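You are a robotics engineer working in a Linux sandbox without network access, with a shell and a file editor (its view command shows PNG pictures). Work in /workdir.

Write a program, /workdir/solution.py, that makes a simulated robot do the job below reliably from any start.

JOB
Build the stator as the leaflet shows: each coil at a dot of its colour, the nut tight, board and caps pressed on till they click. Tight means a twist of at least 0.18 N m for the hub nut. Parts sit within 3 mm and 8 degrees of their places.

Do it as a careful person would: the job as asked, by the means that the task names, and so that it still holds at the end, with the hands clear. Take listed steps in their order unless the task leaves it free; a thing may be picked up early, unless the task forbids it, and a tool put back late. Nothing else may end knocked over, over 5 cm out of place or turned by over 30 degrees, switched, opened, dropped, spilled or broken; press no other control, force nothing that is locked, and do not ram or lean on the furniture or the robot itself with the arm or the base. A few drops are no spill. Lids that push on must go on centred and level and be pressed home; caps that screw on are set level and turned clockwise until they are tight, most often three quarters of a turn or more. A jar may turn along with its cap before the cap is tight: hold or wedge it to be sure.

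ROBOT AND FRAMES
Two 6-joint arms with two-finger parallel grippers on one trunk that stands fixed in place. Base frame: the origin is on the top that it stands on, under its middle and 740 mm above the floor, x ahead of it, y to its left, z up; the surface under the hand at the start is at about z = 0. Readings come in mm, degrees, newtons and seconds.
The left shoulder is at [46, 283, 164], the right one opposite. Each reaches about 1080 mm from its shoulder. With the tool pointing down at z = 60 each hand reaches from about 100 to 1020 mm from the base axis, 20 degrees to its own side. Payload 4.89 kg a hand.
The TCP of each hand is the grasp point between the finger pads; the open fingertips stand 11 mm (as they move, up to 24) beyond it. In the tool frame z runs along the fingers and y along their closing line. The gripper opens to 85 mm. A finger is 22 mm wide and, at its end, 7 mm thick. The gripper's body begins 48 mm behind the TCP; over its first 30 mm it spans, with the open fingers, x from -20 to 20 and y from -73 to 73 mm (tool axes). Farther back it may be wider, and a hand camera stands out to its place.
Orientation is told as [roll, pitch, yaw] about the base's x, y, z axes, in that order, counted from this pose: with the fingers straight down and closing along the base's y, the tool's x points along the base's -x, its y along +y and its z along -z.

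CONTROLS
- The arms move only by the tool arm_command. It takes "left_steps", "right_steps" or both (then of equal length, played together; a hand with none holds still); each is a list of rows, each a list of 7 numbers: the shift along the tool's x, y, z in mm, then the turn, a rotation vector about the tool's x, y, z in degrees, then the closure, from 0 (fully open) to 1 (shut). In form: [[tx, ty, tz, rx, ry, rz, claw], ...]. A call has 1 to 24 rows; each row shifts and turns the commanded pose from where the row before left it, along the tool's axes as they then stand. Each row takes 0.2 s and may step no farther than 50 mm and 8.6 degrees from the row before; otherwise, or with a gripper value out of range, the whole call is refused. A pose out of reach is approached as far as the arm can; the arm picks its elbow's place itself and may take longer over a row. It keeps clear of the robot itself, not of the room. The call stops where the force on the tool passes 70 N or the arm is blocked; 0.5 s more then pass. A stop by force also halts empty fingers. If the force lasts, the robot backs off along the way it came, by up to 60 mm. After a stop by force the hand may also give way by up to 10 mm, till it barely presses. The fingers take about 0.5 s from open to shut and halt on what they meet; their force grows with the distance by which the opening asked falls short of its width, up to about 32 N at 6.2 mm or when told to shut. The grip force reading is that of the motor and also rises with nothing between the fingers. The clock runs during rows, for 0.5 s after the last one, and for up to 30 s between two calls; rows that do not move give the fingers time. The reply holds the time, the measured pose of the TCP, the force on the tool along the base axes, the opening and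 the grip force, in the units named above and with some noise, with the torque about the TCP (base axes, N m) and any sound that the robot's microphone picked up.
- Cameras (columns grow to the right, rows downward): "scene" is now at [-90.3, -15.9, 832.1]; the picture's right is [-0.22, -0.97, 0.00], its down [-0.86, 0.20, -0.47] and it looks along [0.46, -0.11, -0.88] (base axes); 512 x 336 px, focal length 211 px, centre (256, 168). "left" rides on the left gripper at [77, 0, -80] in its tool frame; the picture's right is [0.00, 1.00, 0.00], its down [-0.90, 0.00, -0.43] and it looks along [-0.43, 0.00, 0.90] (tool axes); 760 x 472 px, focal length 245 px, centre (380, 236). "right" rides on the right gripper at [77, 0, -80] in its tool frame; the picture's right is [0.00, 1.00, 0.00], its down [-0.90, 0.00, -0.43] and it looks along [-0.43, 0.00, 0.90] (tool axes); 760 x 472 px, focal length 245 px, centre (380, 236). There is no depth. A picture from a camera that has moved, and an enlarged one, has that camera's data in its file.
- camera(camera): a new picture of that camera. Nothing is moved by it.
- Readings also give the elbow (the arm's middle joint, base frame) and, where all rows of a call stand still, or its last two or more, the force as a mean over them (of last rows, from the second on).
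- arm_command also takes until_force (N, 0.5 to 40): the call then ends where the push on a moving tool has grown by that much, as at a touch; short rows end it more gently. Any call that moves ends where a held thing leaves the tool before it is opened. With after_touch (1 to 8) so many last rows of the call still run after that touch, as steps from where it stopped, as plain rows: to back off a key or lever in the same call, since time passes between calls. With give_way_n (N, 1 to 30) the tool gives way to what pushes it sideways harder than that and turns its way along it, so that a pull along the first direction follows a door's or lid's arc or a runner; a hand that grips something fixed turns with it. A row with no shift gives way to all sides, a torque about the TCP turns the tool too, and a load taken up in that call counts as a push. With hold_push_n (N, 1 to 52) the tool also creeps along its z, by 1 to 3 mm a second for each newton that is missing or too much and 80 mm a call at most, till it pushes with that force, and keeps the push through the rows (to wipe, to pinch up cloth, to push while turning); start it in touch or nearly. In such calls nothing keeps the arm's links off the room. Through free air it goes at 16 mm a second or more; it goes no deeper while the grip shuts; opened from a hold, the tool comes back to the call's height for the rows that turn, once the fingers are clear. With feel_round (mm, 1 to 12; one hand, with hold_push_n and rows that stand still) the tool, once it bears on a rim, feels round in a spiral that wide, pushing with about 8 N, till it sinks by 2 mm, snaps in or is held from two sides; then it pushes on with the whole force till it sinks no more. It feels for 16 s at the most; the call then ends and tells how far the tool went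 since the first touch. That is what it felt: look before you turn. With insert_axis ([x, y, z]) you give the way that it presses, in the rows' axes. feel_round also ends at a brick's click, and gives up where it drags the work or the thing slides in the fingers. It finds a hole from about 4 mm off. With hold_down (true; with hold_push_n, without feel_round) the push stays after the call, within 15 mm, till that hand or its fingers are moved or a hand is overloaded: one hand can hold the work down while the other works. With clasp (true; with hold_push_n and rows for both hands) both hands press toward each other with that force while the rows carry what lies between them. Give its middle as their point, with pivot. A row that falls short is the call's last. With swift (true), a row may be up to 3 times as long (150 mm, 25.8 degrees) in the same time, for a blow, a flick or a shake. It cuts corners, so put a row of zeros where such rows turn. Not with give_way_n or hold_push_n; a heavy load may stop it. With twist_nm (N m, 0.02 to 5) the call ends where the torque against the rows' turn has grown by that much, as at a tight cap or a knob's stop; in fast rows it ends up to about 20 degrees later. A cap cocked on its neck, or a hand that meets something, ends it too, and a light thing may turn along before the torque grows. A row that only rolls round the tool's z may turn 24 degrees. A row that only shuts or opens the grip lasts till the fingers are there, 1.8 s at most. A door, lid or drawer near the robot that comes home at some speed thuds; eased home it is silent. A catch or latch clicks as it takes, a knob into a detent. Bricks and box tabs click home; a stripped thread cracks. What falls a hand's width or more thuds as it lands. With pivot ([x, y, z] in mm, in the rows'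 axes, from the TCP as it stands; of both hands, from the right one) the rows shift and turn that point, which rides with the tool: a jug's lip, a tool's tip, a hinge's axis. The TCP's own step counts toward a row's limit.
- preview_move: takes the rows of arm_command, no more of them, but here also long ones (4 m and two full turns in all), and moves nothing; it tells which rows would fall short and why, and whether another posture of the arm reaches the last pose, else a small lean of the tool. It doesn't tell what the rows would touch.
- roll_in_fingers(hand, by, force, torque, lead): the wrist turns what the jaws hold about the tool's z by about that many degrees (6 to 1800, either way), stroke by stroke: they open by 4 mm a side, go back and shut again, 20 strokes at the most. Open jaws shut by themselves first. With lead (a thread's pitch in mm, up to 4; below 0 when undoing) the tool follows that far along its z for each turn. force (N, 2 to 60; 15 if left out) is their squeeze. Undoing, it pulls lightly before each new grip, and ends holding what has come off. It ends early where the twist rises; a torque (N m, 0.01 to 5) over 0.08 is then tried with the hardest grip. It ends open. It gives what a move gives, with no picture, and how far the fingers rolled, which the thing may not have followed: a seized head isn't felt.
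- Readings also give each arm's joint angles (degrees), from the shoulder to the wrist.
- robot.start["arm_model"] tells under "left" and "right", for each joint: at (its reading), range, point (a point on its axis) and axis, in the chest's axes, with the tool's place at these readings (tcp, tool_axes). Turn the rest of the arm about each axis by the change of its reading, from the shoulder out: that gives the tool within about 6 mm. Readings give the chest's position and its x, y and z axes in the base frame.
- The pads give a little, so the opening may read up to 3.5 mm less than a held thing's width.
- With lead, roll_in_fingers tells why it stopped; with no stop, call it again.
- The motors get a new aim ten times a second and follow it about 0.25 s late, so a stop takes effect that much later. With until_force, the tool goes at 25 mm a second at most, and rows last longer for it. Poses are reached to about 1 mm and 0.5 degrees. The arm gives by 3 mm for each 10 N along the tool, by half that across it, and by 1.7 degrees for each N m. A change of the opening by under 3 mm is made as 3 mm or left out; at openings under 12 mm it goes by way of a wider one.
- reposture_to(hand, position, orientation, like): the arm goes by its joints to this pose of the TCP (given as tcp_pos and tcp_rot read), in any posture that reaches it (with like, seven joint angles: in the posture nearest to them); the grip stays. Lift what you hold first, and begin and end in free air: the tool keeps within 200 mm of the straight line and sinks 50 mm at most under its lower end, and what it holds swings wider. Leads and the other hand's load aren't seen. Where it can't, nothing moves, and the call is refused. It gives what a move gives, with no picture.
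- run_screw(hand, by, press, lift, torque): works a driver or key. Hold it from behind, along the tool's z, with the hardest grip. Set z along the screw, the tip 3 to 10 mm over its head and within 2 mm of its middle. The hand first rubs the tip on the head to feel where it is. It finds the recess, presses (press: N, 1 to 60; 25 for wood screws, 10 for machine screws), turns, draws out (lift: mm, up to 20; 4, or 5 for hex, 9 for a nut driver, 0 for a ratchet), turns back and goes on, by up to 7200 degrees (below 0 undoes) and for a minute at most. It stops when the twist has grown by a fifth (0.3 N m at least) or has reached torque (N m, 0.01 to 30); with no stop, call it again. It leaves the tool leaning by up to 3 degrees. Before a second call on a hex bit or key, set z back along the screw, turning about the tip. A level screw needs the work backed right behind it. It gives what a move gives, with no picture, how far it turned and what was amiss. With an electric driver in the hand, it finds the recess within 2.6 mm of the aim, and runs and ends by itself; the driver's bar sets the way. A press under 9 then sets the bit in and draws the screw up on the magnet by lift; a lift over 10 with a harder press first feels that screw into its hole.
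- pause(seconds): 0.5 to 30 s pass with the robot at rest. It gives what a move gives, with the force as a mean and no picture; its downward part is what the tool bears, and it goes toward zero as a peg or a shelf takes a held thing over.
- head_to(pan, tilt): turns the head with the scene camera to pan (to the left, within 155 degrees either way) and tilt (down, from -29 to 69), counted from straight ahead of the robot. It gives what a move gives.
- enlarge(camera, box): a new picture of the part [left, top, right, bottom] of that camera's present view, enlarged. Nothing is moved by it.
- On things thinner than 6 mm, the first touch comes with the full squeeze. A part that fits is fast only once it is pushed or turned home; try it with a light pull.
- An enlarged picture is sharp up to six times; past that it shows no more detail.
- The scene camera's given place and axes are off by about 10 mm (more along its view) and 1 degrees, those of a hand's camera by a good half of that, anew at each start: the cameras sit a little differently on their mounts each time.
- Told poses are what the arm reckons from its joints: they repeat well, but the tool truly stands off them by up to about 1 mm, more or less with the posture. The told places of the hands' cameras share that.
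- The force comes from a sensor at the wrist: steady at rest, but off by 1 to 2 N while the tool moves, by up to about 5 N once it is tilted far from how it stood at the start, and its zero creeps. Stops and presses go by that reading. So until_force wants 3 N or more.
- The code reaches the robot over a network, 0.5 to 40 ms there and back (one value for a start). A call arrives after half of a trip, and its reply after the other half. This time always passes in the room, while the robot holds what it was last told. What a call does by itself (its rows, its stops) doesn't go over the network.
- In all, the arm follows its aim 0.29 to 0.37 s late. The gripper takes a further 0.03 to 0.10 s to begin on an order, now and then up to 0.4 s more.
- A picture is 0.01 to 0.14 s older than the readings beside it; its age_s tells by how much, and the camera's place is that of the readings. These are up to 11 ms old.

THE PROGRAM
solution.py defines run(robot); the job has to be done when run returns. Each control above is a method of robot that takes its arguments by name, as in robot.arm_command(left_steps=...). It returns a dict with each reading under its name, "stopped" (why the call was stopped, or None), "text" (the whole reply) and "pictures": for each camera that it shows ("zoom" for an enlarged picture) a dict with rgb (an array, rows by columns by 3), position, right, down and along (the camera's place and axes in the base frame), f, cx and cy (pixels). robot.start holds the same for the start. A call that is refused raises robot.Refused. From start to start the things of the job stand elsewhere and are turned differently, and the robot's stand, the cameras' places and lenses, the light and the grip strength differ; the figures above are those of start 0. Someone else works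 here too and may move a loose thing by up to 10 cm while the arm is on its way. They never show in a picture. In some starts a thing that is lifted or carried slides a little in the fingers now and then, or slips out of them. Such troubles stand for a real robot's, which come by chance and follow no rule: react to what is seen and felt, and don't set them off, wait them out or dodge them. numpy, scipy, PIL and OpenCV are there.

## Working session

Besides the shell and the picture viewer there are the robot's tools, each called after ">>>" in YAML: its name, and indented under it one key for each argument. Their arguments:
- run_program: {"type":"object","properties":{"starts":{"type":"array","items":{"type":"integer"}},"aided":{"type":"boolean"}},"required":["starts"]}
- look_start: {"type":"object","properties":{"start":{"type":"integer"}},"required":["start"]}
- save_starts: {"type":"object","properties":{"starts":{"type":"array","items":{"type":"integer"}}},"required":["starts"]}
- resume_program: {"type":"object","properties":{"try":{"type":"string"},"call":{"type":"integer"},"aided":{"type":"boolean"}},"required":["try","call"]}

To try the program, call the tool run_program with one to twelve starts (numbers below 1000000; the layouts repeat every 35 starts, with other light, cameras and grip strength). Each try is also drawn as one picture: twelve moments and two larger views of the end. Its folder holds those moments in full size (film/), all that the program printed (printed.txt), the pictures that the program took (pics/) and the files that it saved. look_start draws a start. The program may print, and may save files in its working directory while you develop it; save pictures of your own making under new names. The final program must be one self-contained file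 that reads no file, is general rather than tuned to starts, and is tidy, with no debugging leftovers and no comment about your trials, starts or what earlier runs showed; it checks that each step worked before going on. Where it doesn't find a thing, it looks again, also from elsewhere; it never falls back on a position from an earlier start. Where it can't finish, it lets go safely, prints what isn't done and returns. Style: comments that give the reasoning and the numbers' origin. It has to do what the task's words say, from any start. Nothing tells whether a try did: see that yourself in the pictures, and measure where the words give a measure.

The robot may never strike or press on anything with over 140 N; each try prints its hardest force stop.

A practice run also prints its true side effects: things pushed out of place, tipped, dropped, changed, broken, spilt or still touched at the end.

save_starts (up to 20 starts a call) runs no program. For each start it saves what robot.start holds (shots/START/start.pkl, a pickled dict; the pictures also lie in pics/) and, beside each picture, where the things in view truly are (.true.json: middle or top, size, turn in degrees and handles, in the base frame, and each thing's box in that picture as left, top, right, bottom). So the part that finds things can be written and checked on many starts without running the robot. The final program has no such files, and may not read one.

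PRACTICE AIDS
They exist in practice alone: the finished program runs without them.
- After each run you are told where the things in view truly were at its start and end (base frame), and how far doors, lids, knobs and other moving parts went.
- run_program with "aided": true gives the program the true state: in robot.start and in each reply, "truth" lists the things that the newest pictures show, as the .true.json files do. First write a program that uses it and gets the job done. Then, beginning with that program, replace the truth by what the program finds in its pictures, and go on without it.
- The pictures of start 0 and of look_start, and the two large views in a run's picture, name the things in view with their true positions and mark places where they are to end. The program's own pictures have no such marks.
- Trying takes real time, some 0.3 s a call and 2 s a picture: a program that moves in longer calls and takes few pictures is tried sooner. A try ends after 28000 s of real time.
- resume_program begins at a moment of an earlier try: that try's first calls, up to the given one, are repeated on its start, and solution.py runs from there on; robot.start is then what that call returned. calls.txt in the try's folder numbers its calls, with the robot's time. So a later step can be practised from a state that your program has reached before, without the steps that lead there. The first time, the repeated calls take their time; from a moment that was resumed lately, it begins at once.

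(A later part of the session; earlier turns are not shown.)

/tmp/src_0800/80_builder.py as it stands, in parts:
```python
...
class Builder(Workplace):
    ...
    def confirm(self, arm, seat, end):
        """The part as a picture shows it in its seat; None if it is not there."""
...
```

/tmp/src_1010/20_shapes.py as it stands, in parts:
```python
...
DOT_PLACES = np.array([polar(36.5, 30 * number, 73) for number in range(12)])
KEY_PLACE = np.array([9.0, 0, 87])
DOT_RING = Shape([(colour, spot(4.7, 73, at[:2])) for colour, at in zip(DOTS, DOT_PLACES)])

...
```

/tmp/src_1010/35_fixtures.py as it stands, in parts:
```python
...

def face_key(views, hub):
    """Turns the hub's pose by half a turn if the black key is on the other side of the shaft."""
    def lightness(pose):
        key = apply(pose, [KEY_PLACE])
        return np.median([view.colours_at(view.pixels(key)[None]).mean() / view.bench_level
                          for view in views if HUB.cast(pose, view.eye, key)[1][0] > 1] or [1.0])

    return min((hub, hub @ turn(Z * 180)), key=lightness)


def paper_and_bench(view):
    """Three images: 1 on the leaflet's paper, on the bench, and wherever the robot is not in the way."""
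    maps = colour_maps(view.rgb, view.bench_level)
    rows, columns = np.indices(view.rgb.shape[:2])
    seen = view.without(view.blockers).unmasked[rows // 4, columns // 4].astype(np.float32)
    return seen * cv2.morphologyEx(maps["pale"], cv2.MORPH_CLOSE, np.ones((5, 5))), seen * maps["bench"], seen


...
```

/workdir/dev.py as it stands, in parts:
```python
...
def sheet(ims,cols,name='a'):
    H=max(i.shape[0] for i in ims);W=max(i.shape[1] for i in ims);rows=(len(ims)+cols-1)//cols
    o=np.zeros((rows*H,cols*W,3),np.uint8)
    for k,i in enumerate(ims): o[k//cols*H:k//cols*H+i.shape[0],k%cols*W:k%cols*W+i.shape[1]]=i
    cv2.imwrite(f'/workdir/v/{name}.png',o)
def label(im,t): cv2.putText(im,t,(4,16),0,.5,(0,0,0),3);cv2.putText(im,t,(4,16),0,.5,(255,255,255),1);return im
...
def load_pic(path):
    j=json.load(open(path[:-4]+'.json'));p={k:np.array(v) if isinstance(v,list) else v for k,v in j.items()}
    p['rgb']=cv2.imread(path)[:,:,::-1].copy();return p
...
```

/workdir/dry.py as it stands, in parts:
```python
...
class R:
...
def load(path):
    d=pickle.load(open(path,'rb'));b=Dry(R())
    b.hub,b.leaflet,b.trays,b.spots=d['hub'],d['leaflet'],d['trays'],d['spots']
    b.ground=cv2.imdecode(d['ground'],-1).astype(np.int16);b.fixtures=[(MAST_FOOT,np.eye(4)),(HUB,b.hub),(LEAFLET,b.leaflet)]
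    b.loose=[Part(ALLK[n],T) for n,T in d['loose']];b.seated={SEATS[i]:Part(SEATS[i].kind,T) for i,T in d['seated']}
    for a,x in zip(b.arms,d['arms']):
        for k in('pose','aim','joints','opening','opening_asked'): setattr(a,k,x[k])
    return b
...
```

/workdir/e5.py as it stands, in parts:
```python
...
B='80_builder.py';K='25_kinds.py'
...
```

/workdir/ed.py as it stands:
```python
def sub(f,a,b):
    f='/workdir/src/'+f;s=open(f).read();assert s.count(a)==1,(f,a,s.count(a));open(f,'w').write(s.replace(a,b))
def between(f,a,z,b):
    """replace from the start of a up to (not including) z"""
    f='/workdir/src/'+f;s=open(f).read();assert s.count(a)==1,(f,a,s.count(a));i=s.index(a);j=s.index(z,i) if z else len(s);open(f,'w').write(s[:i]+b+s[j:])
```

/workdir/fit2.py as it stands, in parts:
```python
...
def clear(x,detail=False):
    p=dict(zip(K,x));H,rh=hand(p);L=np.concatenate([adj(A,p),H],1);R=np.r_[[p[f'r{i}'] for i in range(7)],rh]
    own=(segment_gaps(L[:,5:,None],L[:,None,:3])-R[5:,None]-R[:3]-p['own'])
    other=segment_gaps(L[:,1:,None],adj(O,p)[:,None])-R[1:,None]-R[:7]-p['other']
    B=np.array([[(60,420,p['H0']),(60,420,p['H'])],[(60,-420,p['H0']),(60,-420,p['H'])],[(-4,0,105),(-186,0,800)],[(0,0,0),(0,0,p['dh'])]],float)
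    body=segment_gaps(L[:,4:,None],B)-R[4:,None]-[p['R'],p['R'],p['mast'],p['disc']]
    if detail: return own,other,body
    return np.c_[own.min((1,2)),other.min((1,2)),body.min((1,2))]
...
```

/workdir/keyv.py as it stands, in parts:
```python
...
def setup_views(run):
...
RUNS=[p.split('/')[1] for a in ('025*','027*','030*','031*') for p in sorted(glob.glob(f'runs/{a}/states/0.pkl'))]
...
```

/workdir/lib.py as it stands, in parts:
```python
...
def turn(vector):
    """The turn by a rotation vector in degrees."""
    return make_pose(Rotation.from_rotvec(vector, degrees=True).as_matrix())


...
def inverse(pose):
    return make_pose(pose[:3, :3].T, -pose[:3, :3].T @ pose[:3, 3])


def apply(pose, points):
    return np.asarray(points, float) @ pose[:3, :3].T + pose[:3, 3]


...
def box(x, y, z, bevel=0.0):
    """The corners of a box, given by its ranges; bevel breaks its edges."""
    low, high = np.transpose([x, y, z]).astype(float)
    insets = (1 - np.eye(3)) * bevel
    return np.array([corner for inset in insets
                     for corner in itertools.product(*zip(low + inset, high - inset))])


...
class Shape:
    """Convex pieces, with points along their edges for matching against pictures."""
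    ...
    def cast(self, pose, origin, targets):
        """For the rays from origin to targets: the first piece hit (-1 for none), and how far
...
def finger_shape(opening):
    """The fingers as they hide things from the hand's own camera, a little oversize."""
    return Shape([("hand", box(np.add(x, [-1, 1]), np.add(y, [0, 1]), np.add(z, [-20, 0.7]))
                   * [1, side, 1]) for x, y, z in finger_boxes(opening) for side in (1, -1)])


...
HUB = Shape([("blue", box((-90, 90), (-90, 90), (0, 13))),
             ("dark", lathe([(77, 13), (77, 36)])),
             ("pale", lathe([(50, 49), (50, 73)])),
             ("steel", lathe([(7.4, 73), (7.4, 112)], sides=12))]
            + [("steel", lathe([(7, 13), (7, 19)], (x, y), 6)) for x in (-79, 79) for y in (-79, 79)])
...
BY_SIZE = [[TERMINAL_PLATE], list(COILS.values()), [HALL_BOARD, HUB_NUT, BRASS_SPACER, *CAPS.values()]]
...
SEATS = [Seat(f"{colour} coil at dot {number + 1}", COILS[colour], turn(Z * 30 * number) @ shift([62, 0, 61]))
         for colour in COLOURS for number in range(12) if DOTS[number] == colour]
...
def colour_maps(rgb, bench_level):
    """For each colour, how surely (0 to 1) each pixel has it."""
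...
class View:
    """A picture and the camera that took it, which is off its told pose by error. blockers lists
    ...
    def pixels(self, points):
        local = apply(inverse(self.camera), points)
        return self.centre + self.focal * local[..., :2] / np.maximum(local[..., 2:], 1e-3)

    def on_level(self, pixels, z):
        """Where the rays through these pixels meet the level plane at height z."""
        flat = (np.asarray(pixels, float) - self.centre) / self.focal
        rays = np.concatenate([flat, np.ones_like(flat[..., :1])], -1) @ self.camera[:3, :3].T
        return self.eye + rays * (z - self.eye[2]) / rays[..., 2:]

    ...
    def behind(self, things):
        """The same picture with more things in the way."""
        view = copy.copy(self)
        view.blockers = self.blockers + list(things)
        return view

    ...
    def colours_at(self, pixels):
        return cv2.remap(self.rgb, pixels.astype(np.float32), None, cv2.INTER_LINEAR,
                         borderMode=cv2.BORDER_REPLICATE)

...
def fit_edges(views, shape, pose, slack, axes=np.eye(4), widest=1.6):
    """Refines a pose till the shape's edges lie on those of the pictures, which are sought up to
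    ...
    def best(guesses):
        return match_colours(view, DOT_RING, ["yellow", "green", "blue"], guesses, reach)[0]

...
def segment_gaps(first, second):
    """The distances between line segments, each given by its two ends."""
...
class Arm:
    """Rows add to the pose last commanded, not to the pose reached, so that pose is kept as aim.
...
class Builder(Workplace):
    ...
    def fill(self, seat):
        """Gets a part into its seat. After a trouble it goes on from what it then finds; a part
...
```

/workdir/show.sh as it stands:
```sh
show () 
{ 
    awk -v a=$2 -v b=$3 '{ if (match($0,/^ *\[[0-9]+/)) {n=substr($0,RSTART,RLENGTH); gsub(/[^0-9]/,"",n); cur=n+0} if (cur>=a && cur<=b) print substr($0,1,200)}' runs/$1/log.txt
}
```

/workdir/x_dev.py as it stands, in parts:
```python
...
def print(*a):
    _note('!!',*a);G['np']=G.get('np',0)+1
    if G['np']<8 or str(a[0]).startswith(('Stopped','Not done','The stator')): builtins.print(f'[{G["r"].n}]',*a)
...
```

View /workdir/v/a.png

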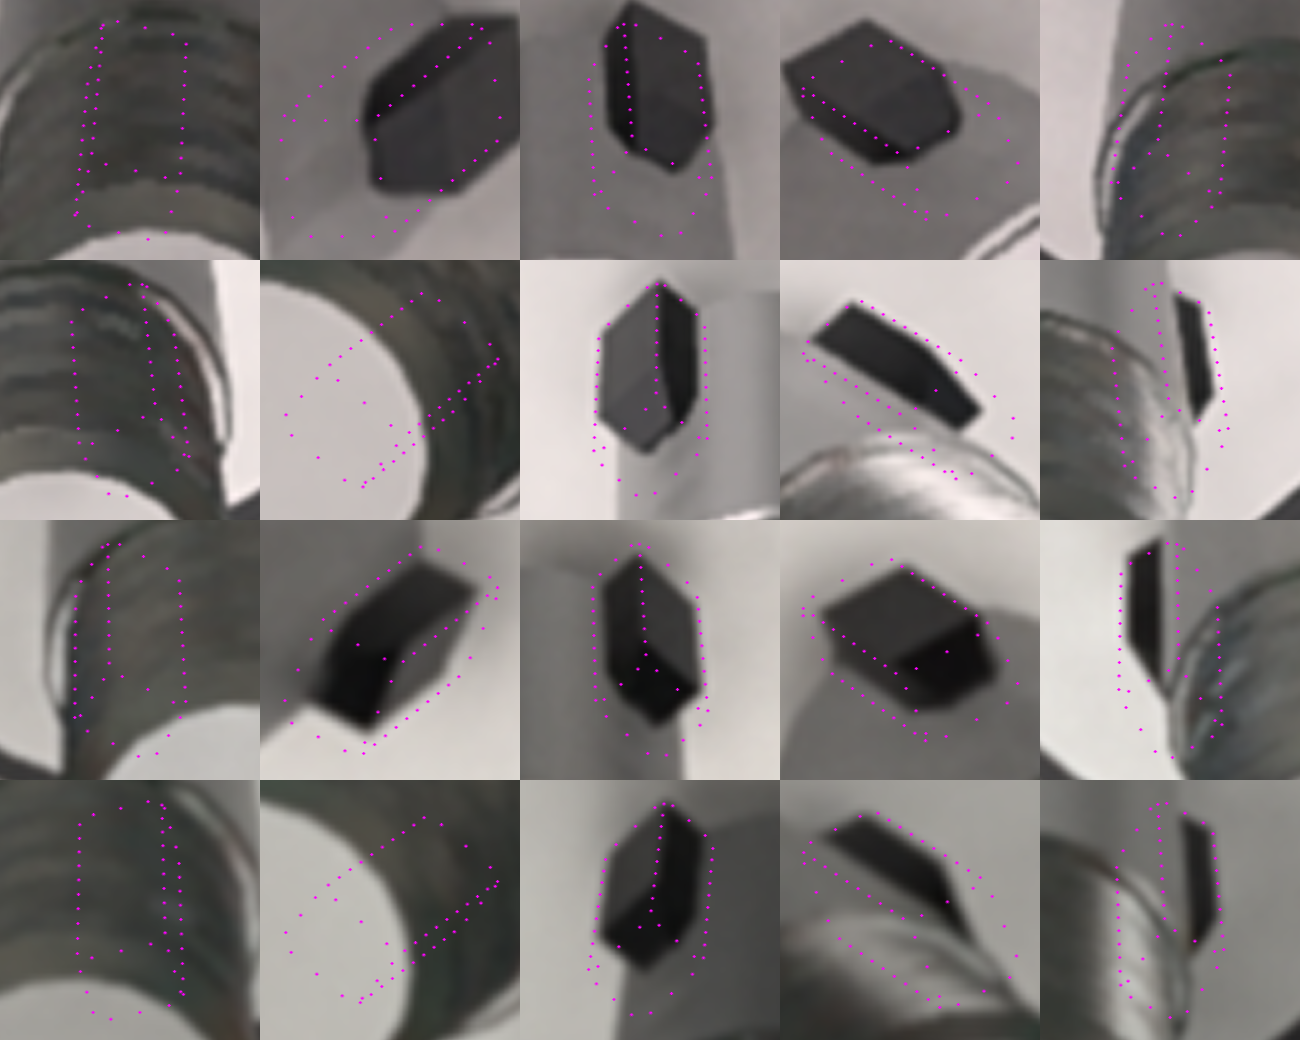

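```bash
cd /workdir && cat > t20.py <<'E'
from keyv import *
KEY=Shape([('dark',box((7.2,10),(-1.9,1.9),(73,82)))])
def f(run):
    close,wide,hub,d=setup_views(run);out=[]
    for pose in (hub,hub@turn(Z*180)):
        sh=[];li=[]
        for v in close:
            if (v.eye-pose[:3,3])@pose[:3,0]<0: continue
            p,s=fit_edges([v.behind([(HUB,pose)])],KEY,pose,[.7,.7,.3,.1,.1,.5]);sh.append(s)
            li.append(v.colours_at(v.pixels(apply(p,[[8.8,0,78]]))[None]).mean()/v.bench_level)
        out.append((np.mean(sh) if sh else -1,np.max(sh) if sh else -1,np.median(li) if li else -1,len(sh)))
    return run,np.array(out)
if __name__=='__main__':
    import multiprocessing as mp
    with mp.Pool(2) as P:
        for r,o in P.imap(f,RUNS): print(r[4:],o[0],o[1])
E
OMP_NUM_THREADS=1 python t20.py
```

```text
start40 [0.72 0.79 0.44 4.  ] [0.06 0.15 1.17 6.  ]
start41 [0.73 0.79 0.43 4.  ] [0.1  0.21 1.08 6.  ]
start42 [0.74 0.76 0.49 4.  ] [0.12 0.24 0.74 6.  ]
start43 [0.73 0.79 0.49 4.  ] [0.12 0.15 0.75 6.  ]
start44 [0.76 0.91 0.39 4.  ] [0.06 0.12 0.96 6.  ]
start45 [0.63 0.88 0.38 6.  ] [0.15 0.21 1.08 4.  ]
start46 [0.68 0.82 0.46 5.  ] [0.03 0.06 1.19 5.  ]
start47 [0.69 0.82 0.47 3.  ] [0.12 0.24 0.96 6.  ]
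start48 [0.68 0.73 0.36 5.  ] [0.09 0.15 1.06 5.  ]
start49 [0.6  0.73 0.34 6.  ] [0.09 0.12 1.16 4.  ]
start50 [0.72 0.74 0.35 5.  ] [0.06 0.09 1.09 5.  ]
start51 [0.77 0.88 0.46 5.  ] [0.11 0.24 1.03 5.  ]
start1 [0.68 0.82 0.5  5.  ] [0.31 0.38 0.98 5.  ]
start52 [0.45 0.91 0.52 4.  ] [0.05 0.06 1.03 6.  ]
start53 [0.77 0.91 0.6  4.  ] [0.04 0.12 1.14 6.  ]
start54 [0.74 0.91 0.43 5.  ] [0.06 0.09 1.03 5.  ]
start55 [0.8  0.88 0.57 4.  ] [0.08 0.18 0.85 5.  ]
start67 [0.55 0.7  0.39 6.  ] [0.11 0.21 1.27 4.  ]
start0 [0.77 0.82 0.38 4.  ] [0.1  0.18 1.23 6.  ]
start1 [0.67 0.79 0.49 5.  ] [0.32 0.38 0.98 5.  ]
start2 [0.69 0.73 0.47 4.  ] [0.12 0.27 0.85 6.  ]
start49 [0.62 0.85 0.35 6.  ] [0.11 0.21 1.18 4.  ]
start54 [0.79 0.88 0.4  4.  ] [0.1  0.2  1.03 6.  ]
start67 [0.58 0.7  0.38 6.  ] [0.09 0.12 1.29 4.  ]
start36 [0.68 0.82 0.48 5.  ] [0.3  0.55 1.09 5.  ]
start56 [0.7  0.76 0.42 4.  ] [0.07 0.18 1.01 6.  ]
start57 [0.68 0.76 0.44 4.  ] [0.13 0.27 0.79 6.  ]
start58 [0.37 0.7  0.53 4.  ] [0.05 0.15 1.15 5.  ]
start59 [0.48 0.73 0.59 4.  ] [0.12 0.21 0.87 6.  ]
start60 [0.74 0.79 0.49 4.  ] [0.09 0.21 1.02 6.  ]
start61 [0.75 0.88 0.36 4.  ] [0.1  0.15 1.18 6.  ]
start62 [0.64 0.82 0.46 4.  ] [0.16 0.28 0.86 6.  ]
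start63 [0.64 0.76 0.64 4.  ] [0.14 0.33 0.89 6.  ]
start64 [0.58 0.73 0.39 4.  ] [0.04 0.12 1.3  6.  ]
start65 [0.71 0.76 0.5  4.  ] [0.05 0.09 1.03 6.  ]
start66 [0.73 0.79 0.56 4.  ] [0.08 0.15 1.11 6.  ]
```

```bash
cd /workdir && cat > e7.py <<'E'
from ed import *
sub('20_shapes.py','''KEY_PLACE = np.array([9.0, 0, 87])
''','''KEY = Shape([("dark", box((7.2, 10), (-1.9, 1.9), (73, 82)))])         # on the foot of the shaft
''')
between('35_fixtures.py','def face_key','def paper_and_bench','''def face_key(views, hub):
    """Turns the hub's pose by half a turn if the black key is on the other side of the shaft. Bare
    steel can look dark as well, so the key's outline counts as much as its darkness."""
    def evidence(pose):
        scores = []
        for view in (view for view in views if apply(inverse(pose), view.eye)[0] > 0):
            key, share = fit_edges([view.behind([(HUB, pose)])], KEY, pose, [0.7, 0.7, 0.3, 0.1, 0.1, 0.5])
            middle = view.pixels(apply(key, [[KEY.corners.mean(0)]]))
            scores.append(share - view.colours_at(middle).mean() / view.bench_level)
        return np.mean(scores or [-0.4])    # the key gives -0.2 or more, bare steel -0.6 or less

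    return max((hub, hub @ turn(Z * 180)), key=evidence)


''')
E
python e7.py; ./build.sh; cat > t20.py <<'E'
from keyv import *
def f(run):
    close,wide,hub,d=setup_views(run)
    return np.allclose(face_key(close,hub@turn(Z*180)),hub)
if __name__=='__main__':
    import multiprocessing as mp
    with mp.Pool(2) as P: print(P.map(f,RUNS).count(True),len(RUNS))
E
OMP_NUM_THREADS=1 python t20.py; . show.sh; for a in "59 88 104" "59 170 186" "59 243 262" "61 256 272" "61 336 352" "63 252 268" "63 408 426"; do set -- $a; echo "--- $a"; show 031_start$1 $2 $3 | grep -v "trouble$" | cut -c1-250; done
```

```text
36 36
--- 59 88 104
[94 240s 422r] grip right 21.80 [-0.32  0.19 -0.82 -0.16 -0.15  0.28] [0.  0.2 0. ]
   [95] arm_command stopped=stopped in row 8 (right hand): the held thing left the tool; the commanded pose is now the measured one heard=None
!! the yellow coil has left the fingers
[98 248s 449r] search [('yellow coil', array([328., 196.,  28.]), np.float64(0.61)), ('green coil', array([331., 255.,  28.]), np.float64(0.45)), ('blue coil', array([254., 188.,  28.]), np.float64(0.
[100 265s 464r] look yellow coil 0.68 [259.2  327.57  27.8 ] [ 0.08 -0.99 -0.09 -0.01 -0.02  0.09]
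--- 59 170 186
[176 439s 673r] grip left 21.80 [ 0.25  0.3  -0.3  -0.13 -0.27  0.15] [-0.3  0.2 -0.4]
   [177] arm_command stopped=stopped in row 5 (left hand): the held thing left the tool; the commanded pose is now the measured one heard=None
!! the green coil has left the fingers
[180 446s 686r] search [('green coil', array([ 206., -240.,   28.]), np.float64(0.46)), ('green coil', array([ 211., -168.,   28.]), np.float64(0.59)), ('blue coil', array([ 280., -242.,   28.]), np.f
[182 454s 692r] look green coil 0.63 [ 205.97 -240.29   27.73] [-0.22  0.03 -0.13 -0.02 -0.02  0.69]
--- 59 243 262
[249 588s 851r] grip left 21.80 [-0.11 -0.5   0.55  0.11  0.42 -0.08] [0.  0.6 0. ]
   [250] arm_command stopped=stopped in row 14 (left hand): the held thing left the tool; the commanded pose is now the measured one heard=None
!! the green coil has left the fingers
[253 597s 870r] search [('green coil', array([323., 180.,  18.]), np.float64(0.46)), ('blue coil', array([254., 187.,  28.]), np.float64(0.53))]
!! no hand can take the green coil to its seat
[256 610s 891r] search [('green coil', array([323., 180.,  18.]), np.float64(0.25)), ('blue coil', array([254., 187.,  28.]), np.float64(0.43)), ('blue coil', array([257., 257.,  28.]), np.float64(0.5
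!! no hand can take the green coil to its seat
[259 622s 910r] search [('blue coil', array([254., 187.,  28.]), np.float64(0.48)), ('blue coil', array([257., 257.,  28.]), np.float64(0.51))]
[262 637s 930r] search [('blue coil', array([254., 187.,  28.]), np.float64(0.52)), ('blue coil', array([257., 257.,  28.]), np.float64(0.55))]
--- 61 256 272
[262 620s 902r] grip left 22.00 [-0.17 -0.3   0.16 -0.19 -0.19 -0.13] [-0.4  1.3 -0.6]
   [263] arm_command stopped=stopped in row 5 (left hand): the held thing left the tool; the commanded pose is now the measured one heard=None
!! the blue coil has left the fingers
[266 627s 915r] search [('blue coil', array([179.,  39.,  28.]), np.float64(0.42)), ('blue coil', array([186., 112.,  28.]), np.float64(0.51))]
[268 636s 926r] look blue coil 0.70 [179.47  39.82  27.92] [-0.04 -1.27  0.03  0.   -0.01 -0.3 ]
--- 61 336 352
[342 801s 1109r] grip right 22.00 [-0.22 -0.06 -0.57 -0.09 -0.06 -0.  ] [ 0.  -0.5  0.3]
   [343] arm_command stopped=stopped in row 6 (right hand): the held thing left the tool; the commanded pose is now the measured one heard=None
!! the blue coil has left the fingers
[346 809s 1118r] search []
[349 820s 1128r] search []
--- 63 252 268
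[257 601s 925r] grip left 22.10 [-0.45  0.33  0.27 -0.21 -0.02 -0.07] [0.8 0.1 0.9]
   [258] arm_command stopped=stopped in row 6 (left hand): the held thing left the tool; the commanded pose is now the measured one heard=None
!! the blue coil has left the fingers
[261 608s 939r] search [('blue coil', array([220., 270.,  28.]), np.float64(0.43))]
[264 620s 955r] search [('blue coil', array([220., 270.,  28.]), np.float64(0.43))]
--- 63 408 426
[409 1040s 1433r] look blue coil 0.59 [ 99.3  211.28  14.19] [ 1.06  0.25 -0.89  0.08 -0.56  0.48]
[416 1053s 1445r] grip right 22.10 [ 0.18 -0.01  0.28 -0.01  0.23 -0.35] [ 0.2 -0.1 -0.2]
   [417] arm_command stopped=stopped in row 19 (right hand): the held thing left the tool; the commanded pose is now the measured one heard=thud
!! the blue coil has left the fingers
[420 1064s 1464r] search []
[422 1073s 1482r] search []
```

```bash
cd /workdir && . show.sh; show 031_start63 385 408 | cut -c1-250;show 031_start63 420 620 | cut -c1-150 | head -8; grep -E "^(252|253|345|346|349|416|417|418|419|420|422) " runs/031_start63/calls.txt | head -3 | cut -c1-200; python - <<'E'
import cv2,glob
from dev import sheet
def pic(run,n):
    fs=sorted(glob.glob(f'runs/{run}/pics/*_zoom.png'),key=lambda f:int(f.split('/')[-1].split('_')[0]))
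    return fs
for r in ('59','61','63'): print(r,len(pic('031_start'+r,0)),[l.strip() for l in open(f'runs/031_start{r}/calls.txt')][:1])
E
ls runs/031_start59/pics | grep png | sed -n '95,110p' | tr '\n' ' '; sed -n '250,256p' runs/031_start59/calls.txt
```

```text
[386 992s 1380r] touch -0.49 [ 0.2  0.4 -0.3] 
[389 996s 1384r] confirm 0.96 [ 0.35  0.34 -0.18  0.01  0.22  0.01]
[389 996s 1384r] === seat 11 blue coil at dot 12
[391 1001s 1391r] look blue coil 0.62 [249.28 244.64  18.04] [ 0.35  0.2   0.86 -0.19  0.37  0.24]
[397 1013s 1401r] grip right 47.90 [ 0.4   0.56  0.27 -0.06  0.01 -0.04] [-0.1  0.6 -0.1]
[399 1016s 1407r] hold 0.92 [-0.31  0.27  0.2 ] [ 0.08 -0.39  0.47]
[404 1029s 1422r] down -0.13 [ 0.   0.  -0.1]
[420 1064s 1464r] search []
[422 1073s 1482r] search []
[446 1141s 1546r] trays [(array([256.39, 270.38]), np.float64(100.0)), (array([ 260.39, -237.62]), np.float64(88.0))] 279
[446 1141s 1576r] search []
[477 1264s 1687r] trays [(array([256.39, 270.38]), np.float64(100.0)), (array([ 260.39, -237.62]), np.float64(88.0))] 240
[477 1264s 1719r] search []
[519 1437s 1871r] trays [(array([ 260.39, -237.62]), np.float64(92.0)), (array([260.39, 270.38]), np.float64(100.0))] 202
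[519 1437s 1911r] search []
252 591.4 s preview_move
253 593.0 s arm_command
345 908.2 s arm_command
59 156 ['1 6.6 s arm_command']
61 136 ['1 5.8 s arm_command']
63 160 ['1 6.5 s arm_command']
366_zoom.png 368_zoom.png 371_zoom.png 373_zoom.png 376_zoom.png 383_zoom.png 385_zoom.png 388_zoom.png 390_zoom.png 396_zoom.png 398_zoom.png 400_zoom.png 402_zoom.png 404_zoom.png 407_zoom.png 409_zoom.png 250 591.1 s arm_command
251 593.6 s arm_command
252 596.8 s arm_command
253 596.8 s enlarge
254 607.1 s arm_command
255 609.7 s arm_command
256 609.7 s enlarge
```

```bash
cd /workdir && cat >> dev.py <<'E'

def pic_of(run,call):
    """the picture file of a camera/enlarge call"""
    calls=[int(l.split()[0]) for l in open(f'/workdir/runs/{run}/calls.txt') if l.split()[-1] in('camera','enlarge')]
    fs=sorted([f for f in glob.glob(f'/workdir/runs/{run}/pics/*.png') if not f.split('/')[-1].startswith('000')],key=lambda f:int(f.split('/')[-1].split('_')[0]))
    assert len(fs)==len(calls),(len(fs),len(calls))
    return fs[min(range(len(calls)),key=lambda i:abs(calls[i]-call))]
E
python - <<'E'
from dev import *
ims=[]
for r,c,p,h in (('59',253,(323,180,18),90),('59',256,(323,180,18),90),('61',346,(228,-480,22),90),('61',349,(228,-480,22),90),('63',420,(-49,306,18),250),('63',422,(-49,306,18),250)):
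    P=load_pic(pic_of('031_start'+r,c));v=View(P,np.ones(3,np.float32));u=v.pixels(np.array(p,float));k=400/(2*h*v.focal/np.linalg.norm(v.eye-p))
    im=cv2.warpAffine(P['rgb'][:,:,::-1].copy(),np.array([[k,0,200-k*u[0]],[0,k,200-k*u[1]]]),(400,400),flags=cv2.INTER_CUBIC);ims.append(label(im,f'{r} {c}'))
sheet(ims,3)
E
```

```text
(no output)
```

View /workdir/v/a.png

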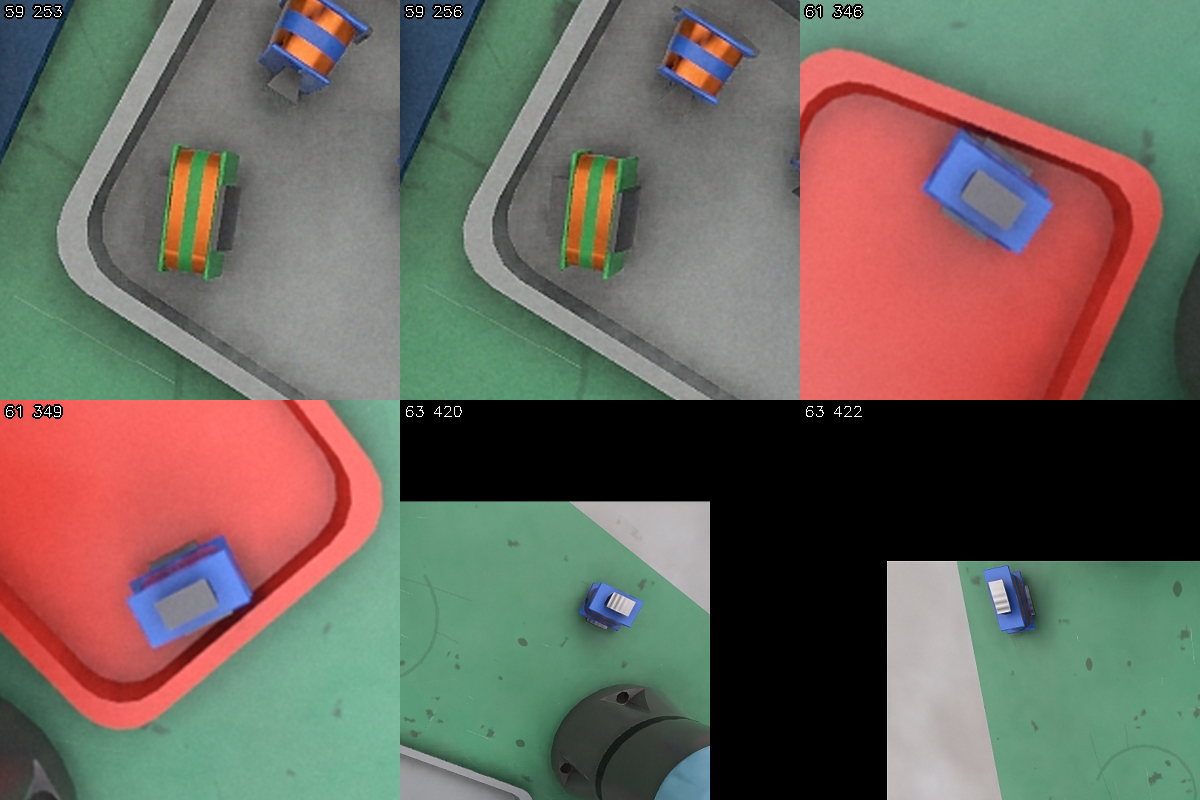

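```bash
cd /workdir && cat > t21.py <<'E'
from dry import *
import dry as D
REC=[]
om=Arm.move
def move(a,poses):
    if a.hold and len(poses)>8:
        P=np.array([a.aim[:3,3]]+[p[:3,3] for p in poses]);seg=np.array([P[0],P[-1]])*[1,1,0]
        dev=segment_gaps(np.stack([P*[1,1,0],P*[1,1,0]+1e-3],1),seg).max()
        L=apply(inverse(B.leaflet),P)
        REC.append((dev,P[:,2].max(),L[:,0].min(),len(poses),np.linalg.norm(np.diff(P,axis=0),axis=1).sum(),np.linalg.norm(seg[1]-seg[0])))
    om(a,poses)
Arm.move=move
def f(p):
    global B
    REC.clear();B=load(p)
    with contextlib.redirect_stdout(io.StringIO()):
        for s in SEATS:
            try: B.fill(s)
            except Trouble: break
    return list(REC)
if __name__=='__main__':
    import multiprocessing as mp
    with mp.Pool(2) as P: R=np.array(sum(P.map(f,sorted(glob.glob('runs/03[01]*/states/0.pkl'))),[]))
    for k,n in enumerate('dev maxz leafx rows length straight'.split()): print(n,np.percentile(R[:,k],[0,2,10,50,90,98,100]).round())
E
OMP_NUM_THREADS=1 python t21.py; python - <<'E'
from dev import *
v=View(load_pic(pic_of('031_start63',420)),np.ones(3,np.float32));print('search centre',v.on_level(v.centre,0))
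for r in ('031_start63','031_start64','031_start36','030_start67','031_start56'):
    d=pickle.load(open(f'runs/{r}/states/0.pkl','rb'));s=apply(inverse(d['leaflet']),d['spots']);print(r,d['leaflet'][:2,3],s.min(0),s.max(0))
E
```

```text
dev [nan nan nan nan nan nan nan]
maxz [ 98. 102. 139. 170. 205. 250. 436.]
leafx [-526. -508. -409. -289. -166.  -98.    3.]
rows [10. 10. 15. 24. 36. 41. 49.]
length [  94.   94.  213.  354.  505.  610. 1025.]
straight [  0.   7.  90. 250. 381. 428. 502.]
search centre [241.18 258.83   0.  ]
031_start63 [508.69   0.51] [-575.66 -698.47    0.  ] [198.57 701.11   0.  ]
031_start64 [591.48  91.86] [-563.02 -673.71    0.  ] [120.12 687.4    0.  ]
031_start36 [-81.99 -67.25] [-560.5  -694.58    0.  ] [134.06 670.75   0.  ]
030_start67 [-65.03 -25.71] [-546.06 -625.11    0.  ] [154.87 696.64   0.  ]
031_start56 [ 586.86 -117.06] [-576.68 -700.27    0.  ] [142.8 700.3   0. ]/workdir/lib.py:1032: RuntimeWarning: invalid value encountered in divide
  t = np.clip((uv * s + vw) / vv, 0, 1)
```

```bash
cd /workdir && cat >> dev.py <<'E'

ALLK={k.name:k for g in BY_SIZE for k in g}
def fit_view(path):
    d=pickle.load(open(path,'rb'));v=View.__new__(View)
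    v.rgb=d['rgb'].astype(np.float32);v.told=d['told'];v.camera=d['camera'];v.focal=d['focal'];v.centre=d['centre'];v.bench_level=d['level'];v.unmasked=d['unmasked'];v.explained={}
    a=min(d['arms'],key=lambda a:np.linalg.norm(a[0][:3,3]-v.eye));v.blockers=[(finger_shape(a[1]),a[0])]
    return v,d
E
cat > t22.py <<'E'
from dev import *
import collections
acc=collections.defaultdict(list)
for f in sorted(glob.glob('runs/03[01]*/fits/*confirm.pkl'))[::5]:
    v,d=fit_view(f);st=d['state'];things=[(HUB,st['hub'])]+[(SEATS[i].kind.shape,T) for i,T in st['seated']]
    px=np.indices(v.rgb.shape[:2])[::-1,::6,::6].reshape(2,-1).T;ends=v.on_level(px,0);best=np.full(len(px),np.inf);col=np.full(len(px),'none',object)
    for sh,T in things+v.blockers:
        p,dep=sh.cast(T,v.eye,ends);m=dep<best;best[m]=dep[m];col[m]=np.array([('hub '+c if sh is HUB else c) for c in sh.colours],object)[p[m]]
    maps=colour_maps(v.rgb[px[:,1],px[:,0]],v.bench_level)
    for c in set(col): acc[c].append([m[col==c].mean() for m in maps.values()]+[(col==c).sum()])
print(list(maps))
for c,a in sorted(acc.items()): a=np.array(a);print(c.ljust(10),(np.average(a[:,:-1],0,a[:,-1])*100).round().astype(int))
E
python t22.py
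```

```text
['yellow', 'brass', 'copper', 'green', 'blue', 'pale', 'dark', 'bench']
blue       [ 0  2  5  0 79  2  3  0]
brass      [62 75  9  0  0  7 15  0]
copper     [ 7 29 83  2  2  1  0  0]
dark       [ 2  4  0  1  1  8 84  3]
green      [ 4 78  6 71  2  2  2 13]
hand       [ 3  8  3  3  4 22 42 20]
hole       [12 15  2  0  0 42 40  3]
hub blue   [ 3  6  4  2 46  3 10  2]
hub dark   [13 28 29  7  8  3 34  2]
hub pale   [ 4  9  0  4  4 72 14  1]
hub steel  [ 3  4  1  0  8 61 20  1]
iron       [ 7 14  5  4  6 20 46  4]
none       [ 0  1  0  0  2  1  3 92]
pale       [ 0  2  1  0  0 66 26  4]
stud       [49 76  1 22 18  0  0  1]
yellow     [81 88  9  2  0  2  2  1]
```

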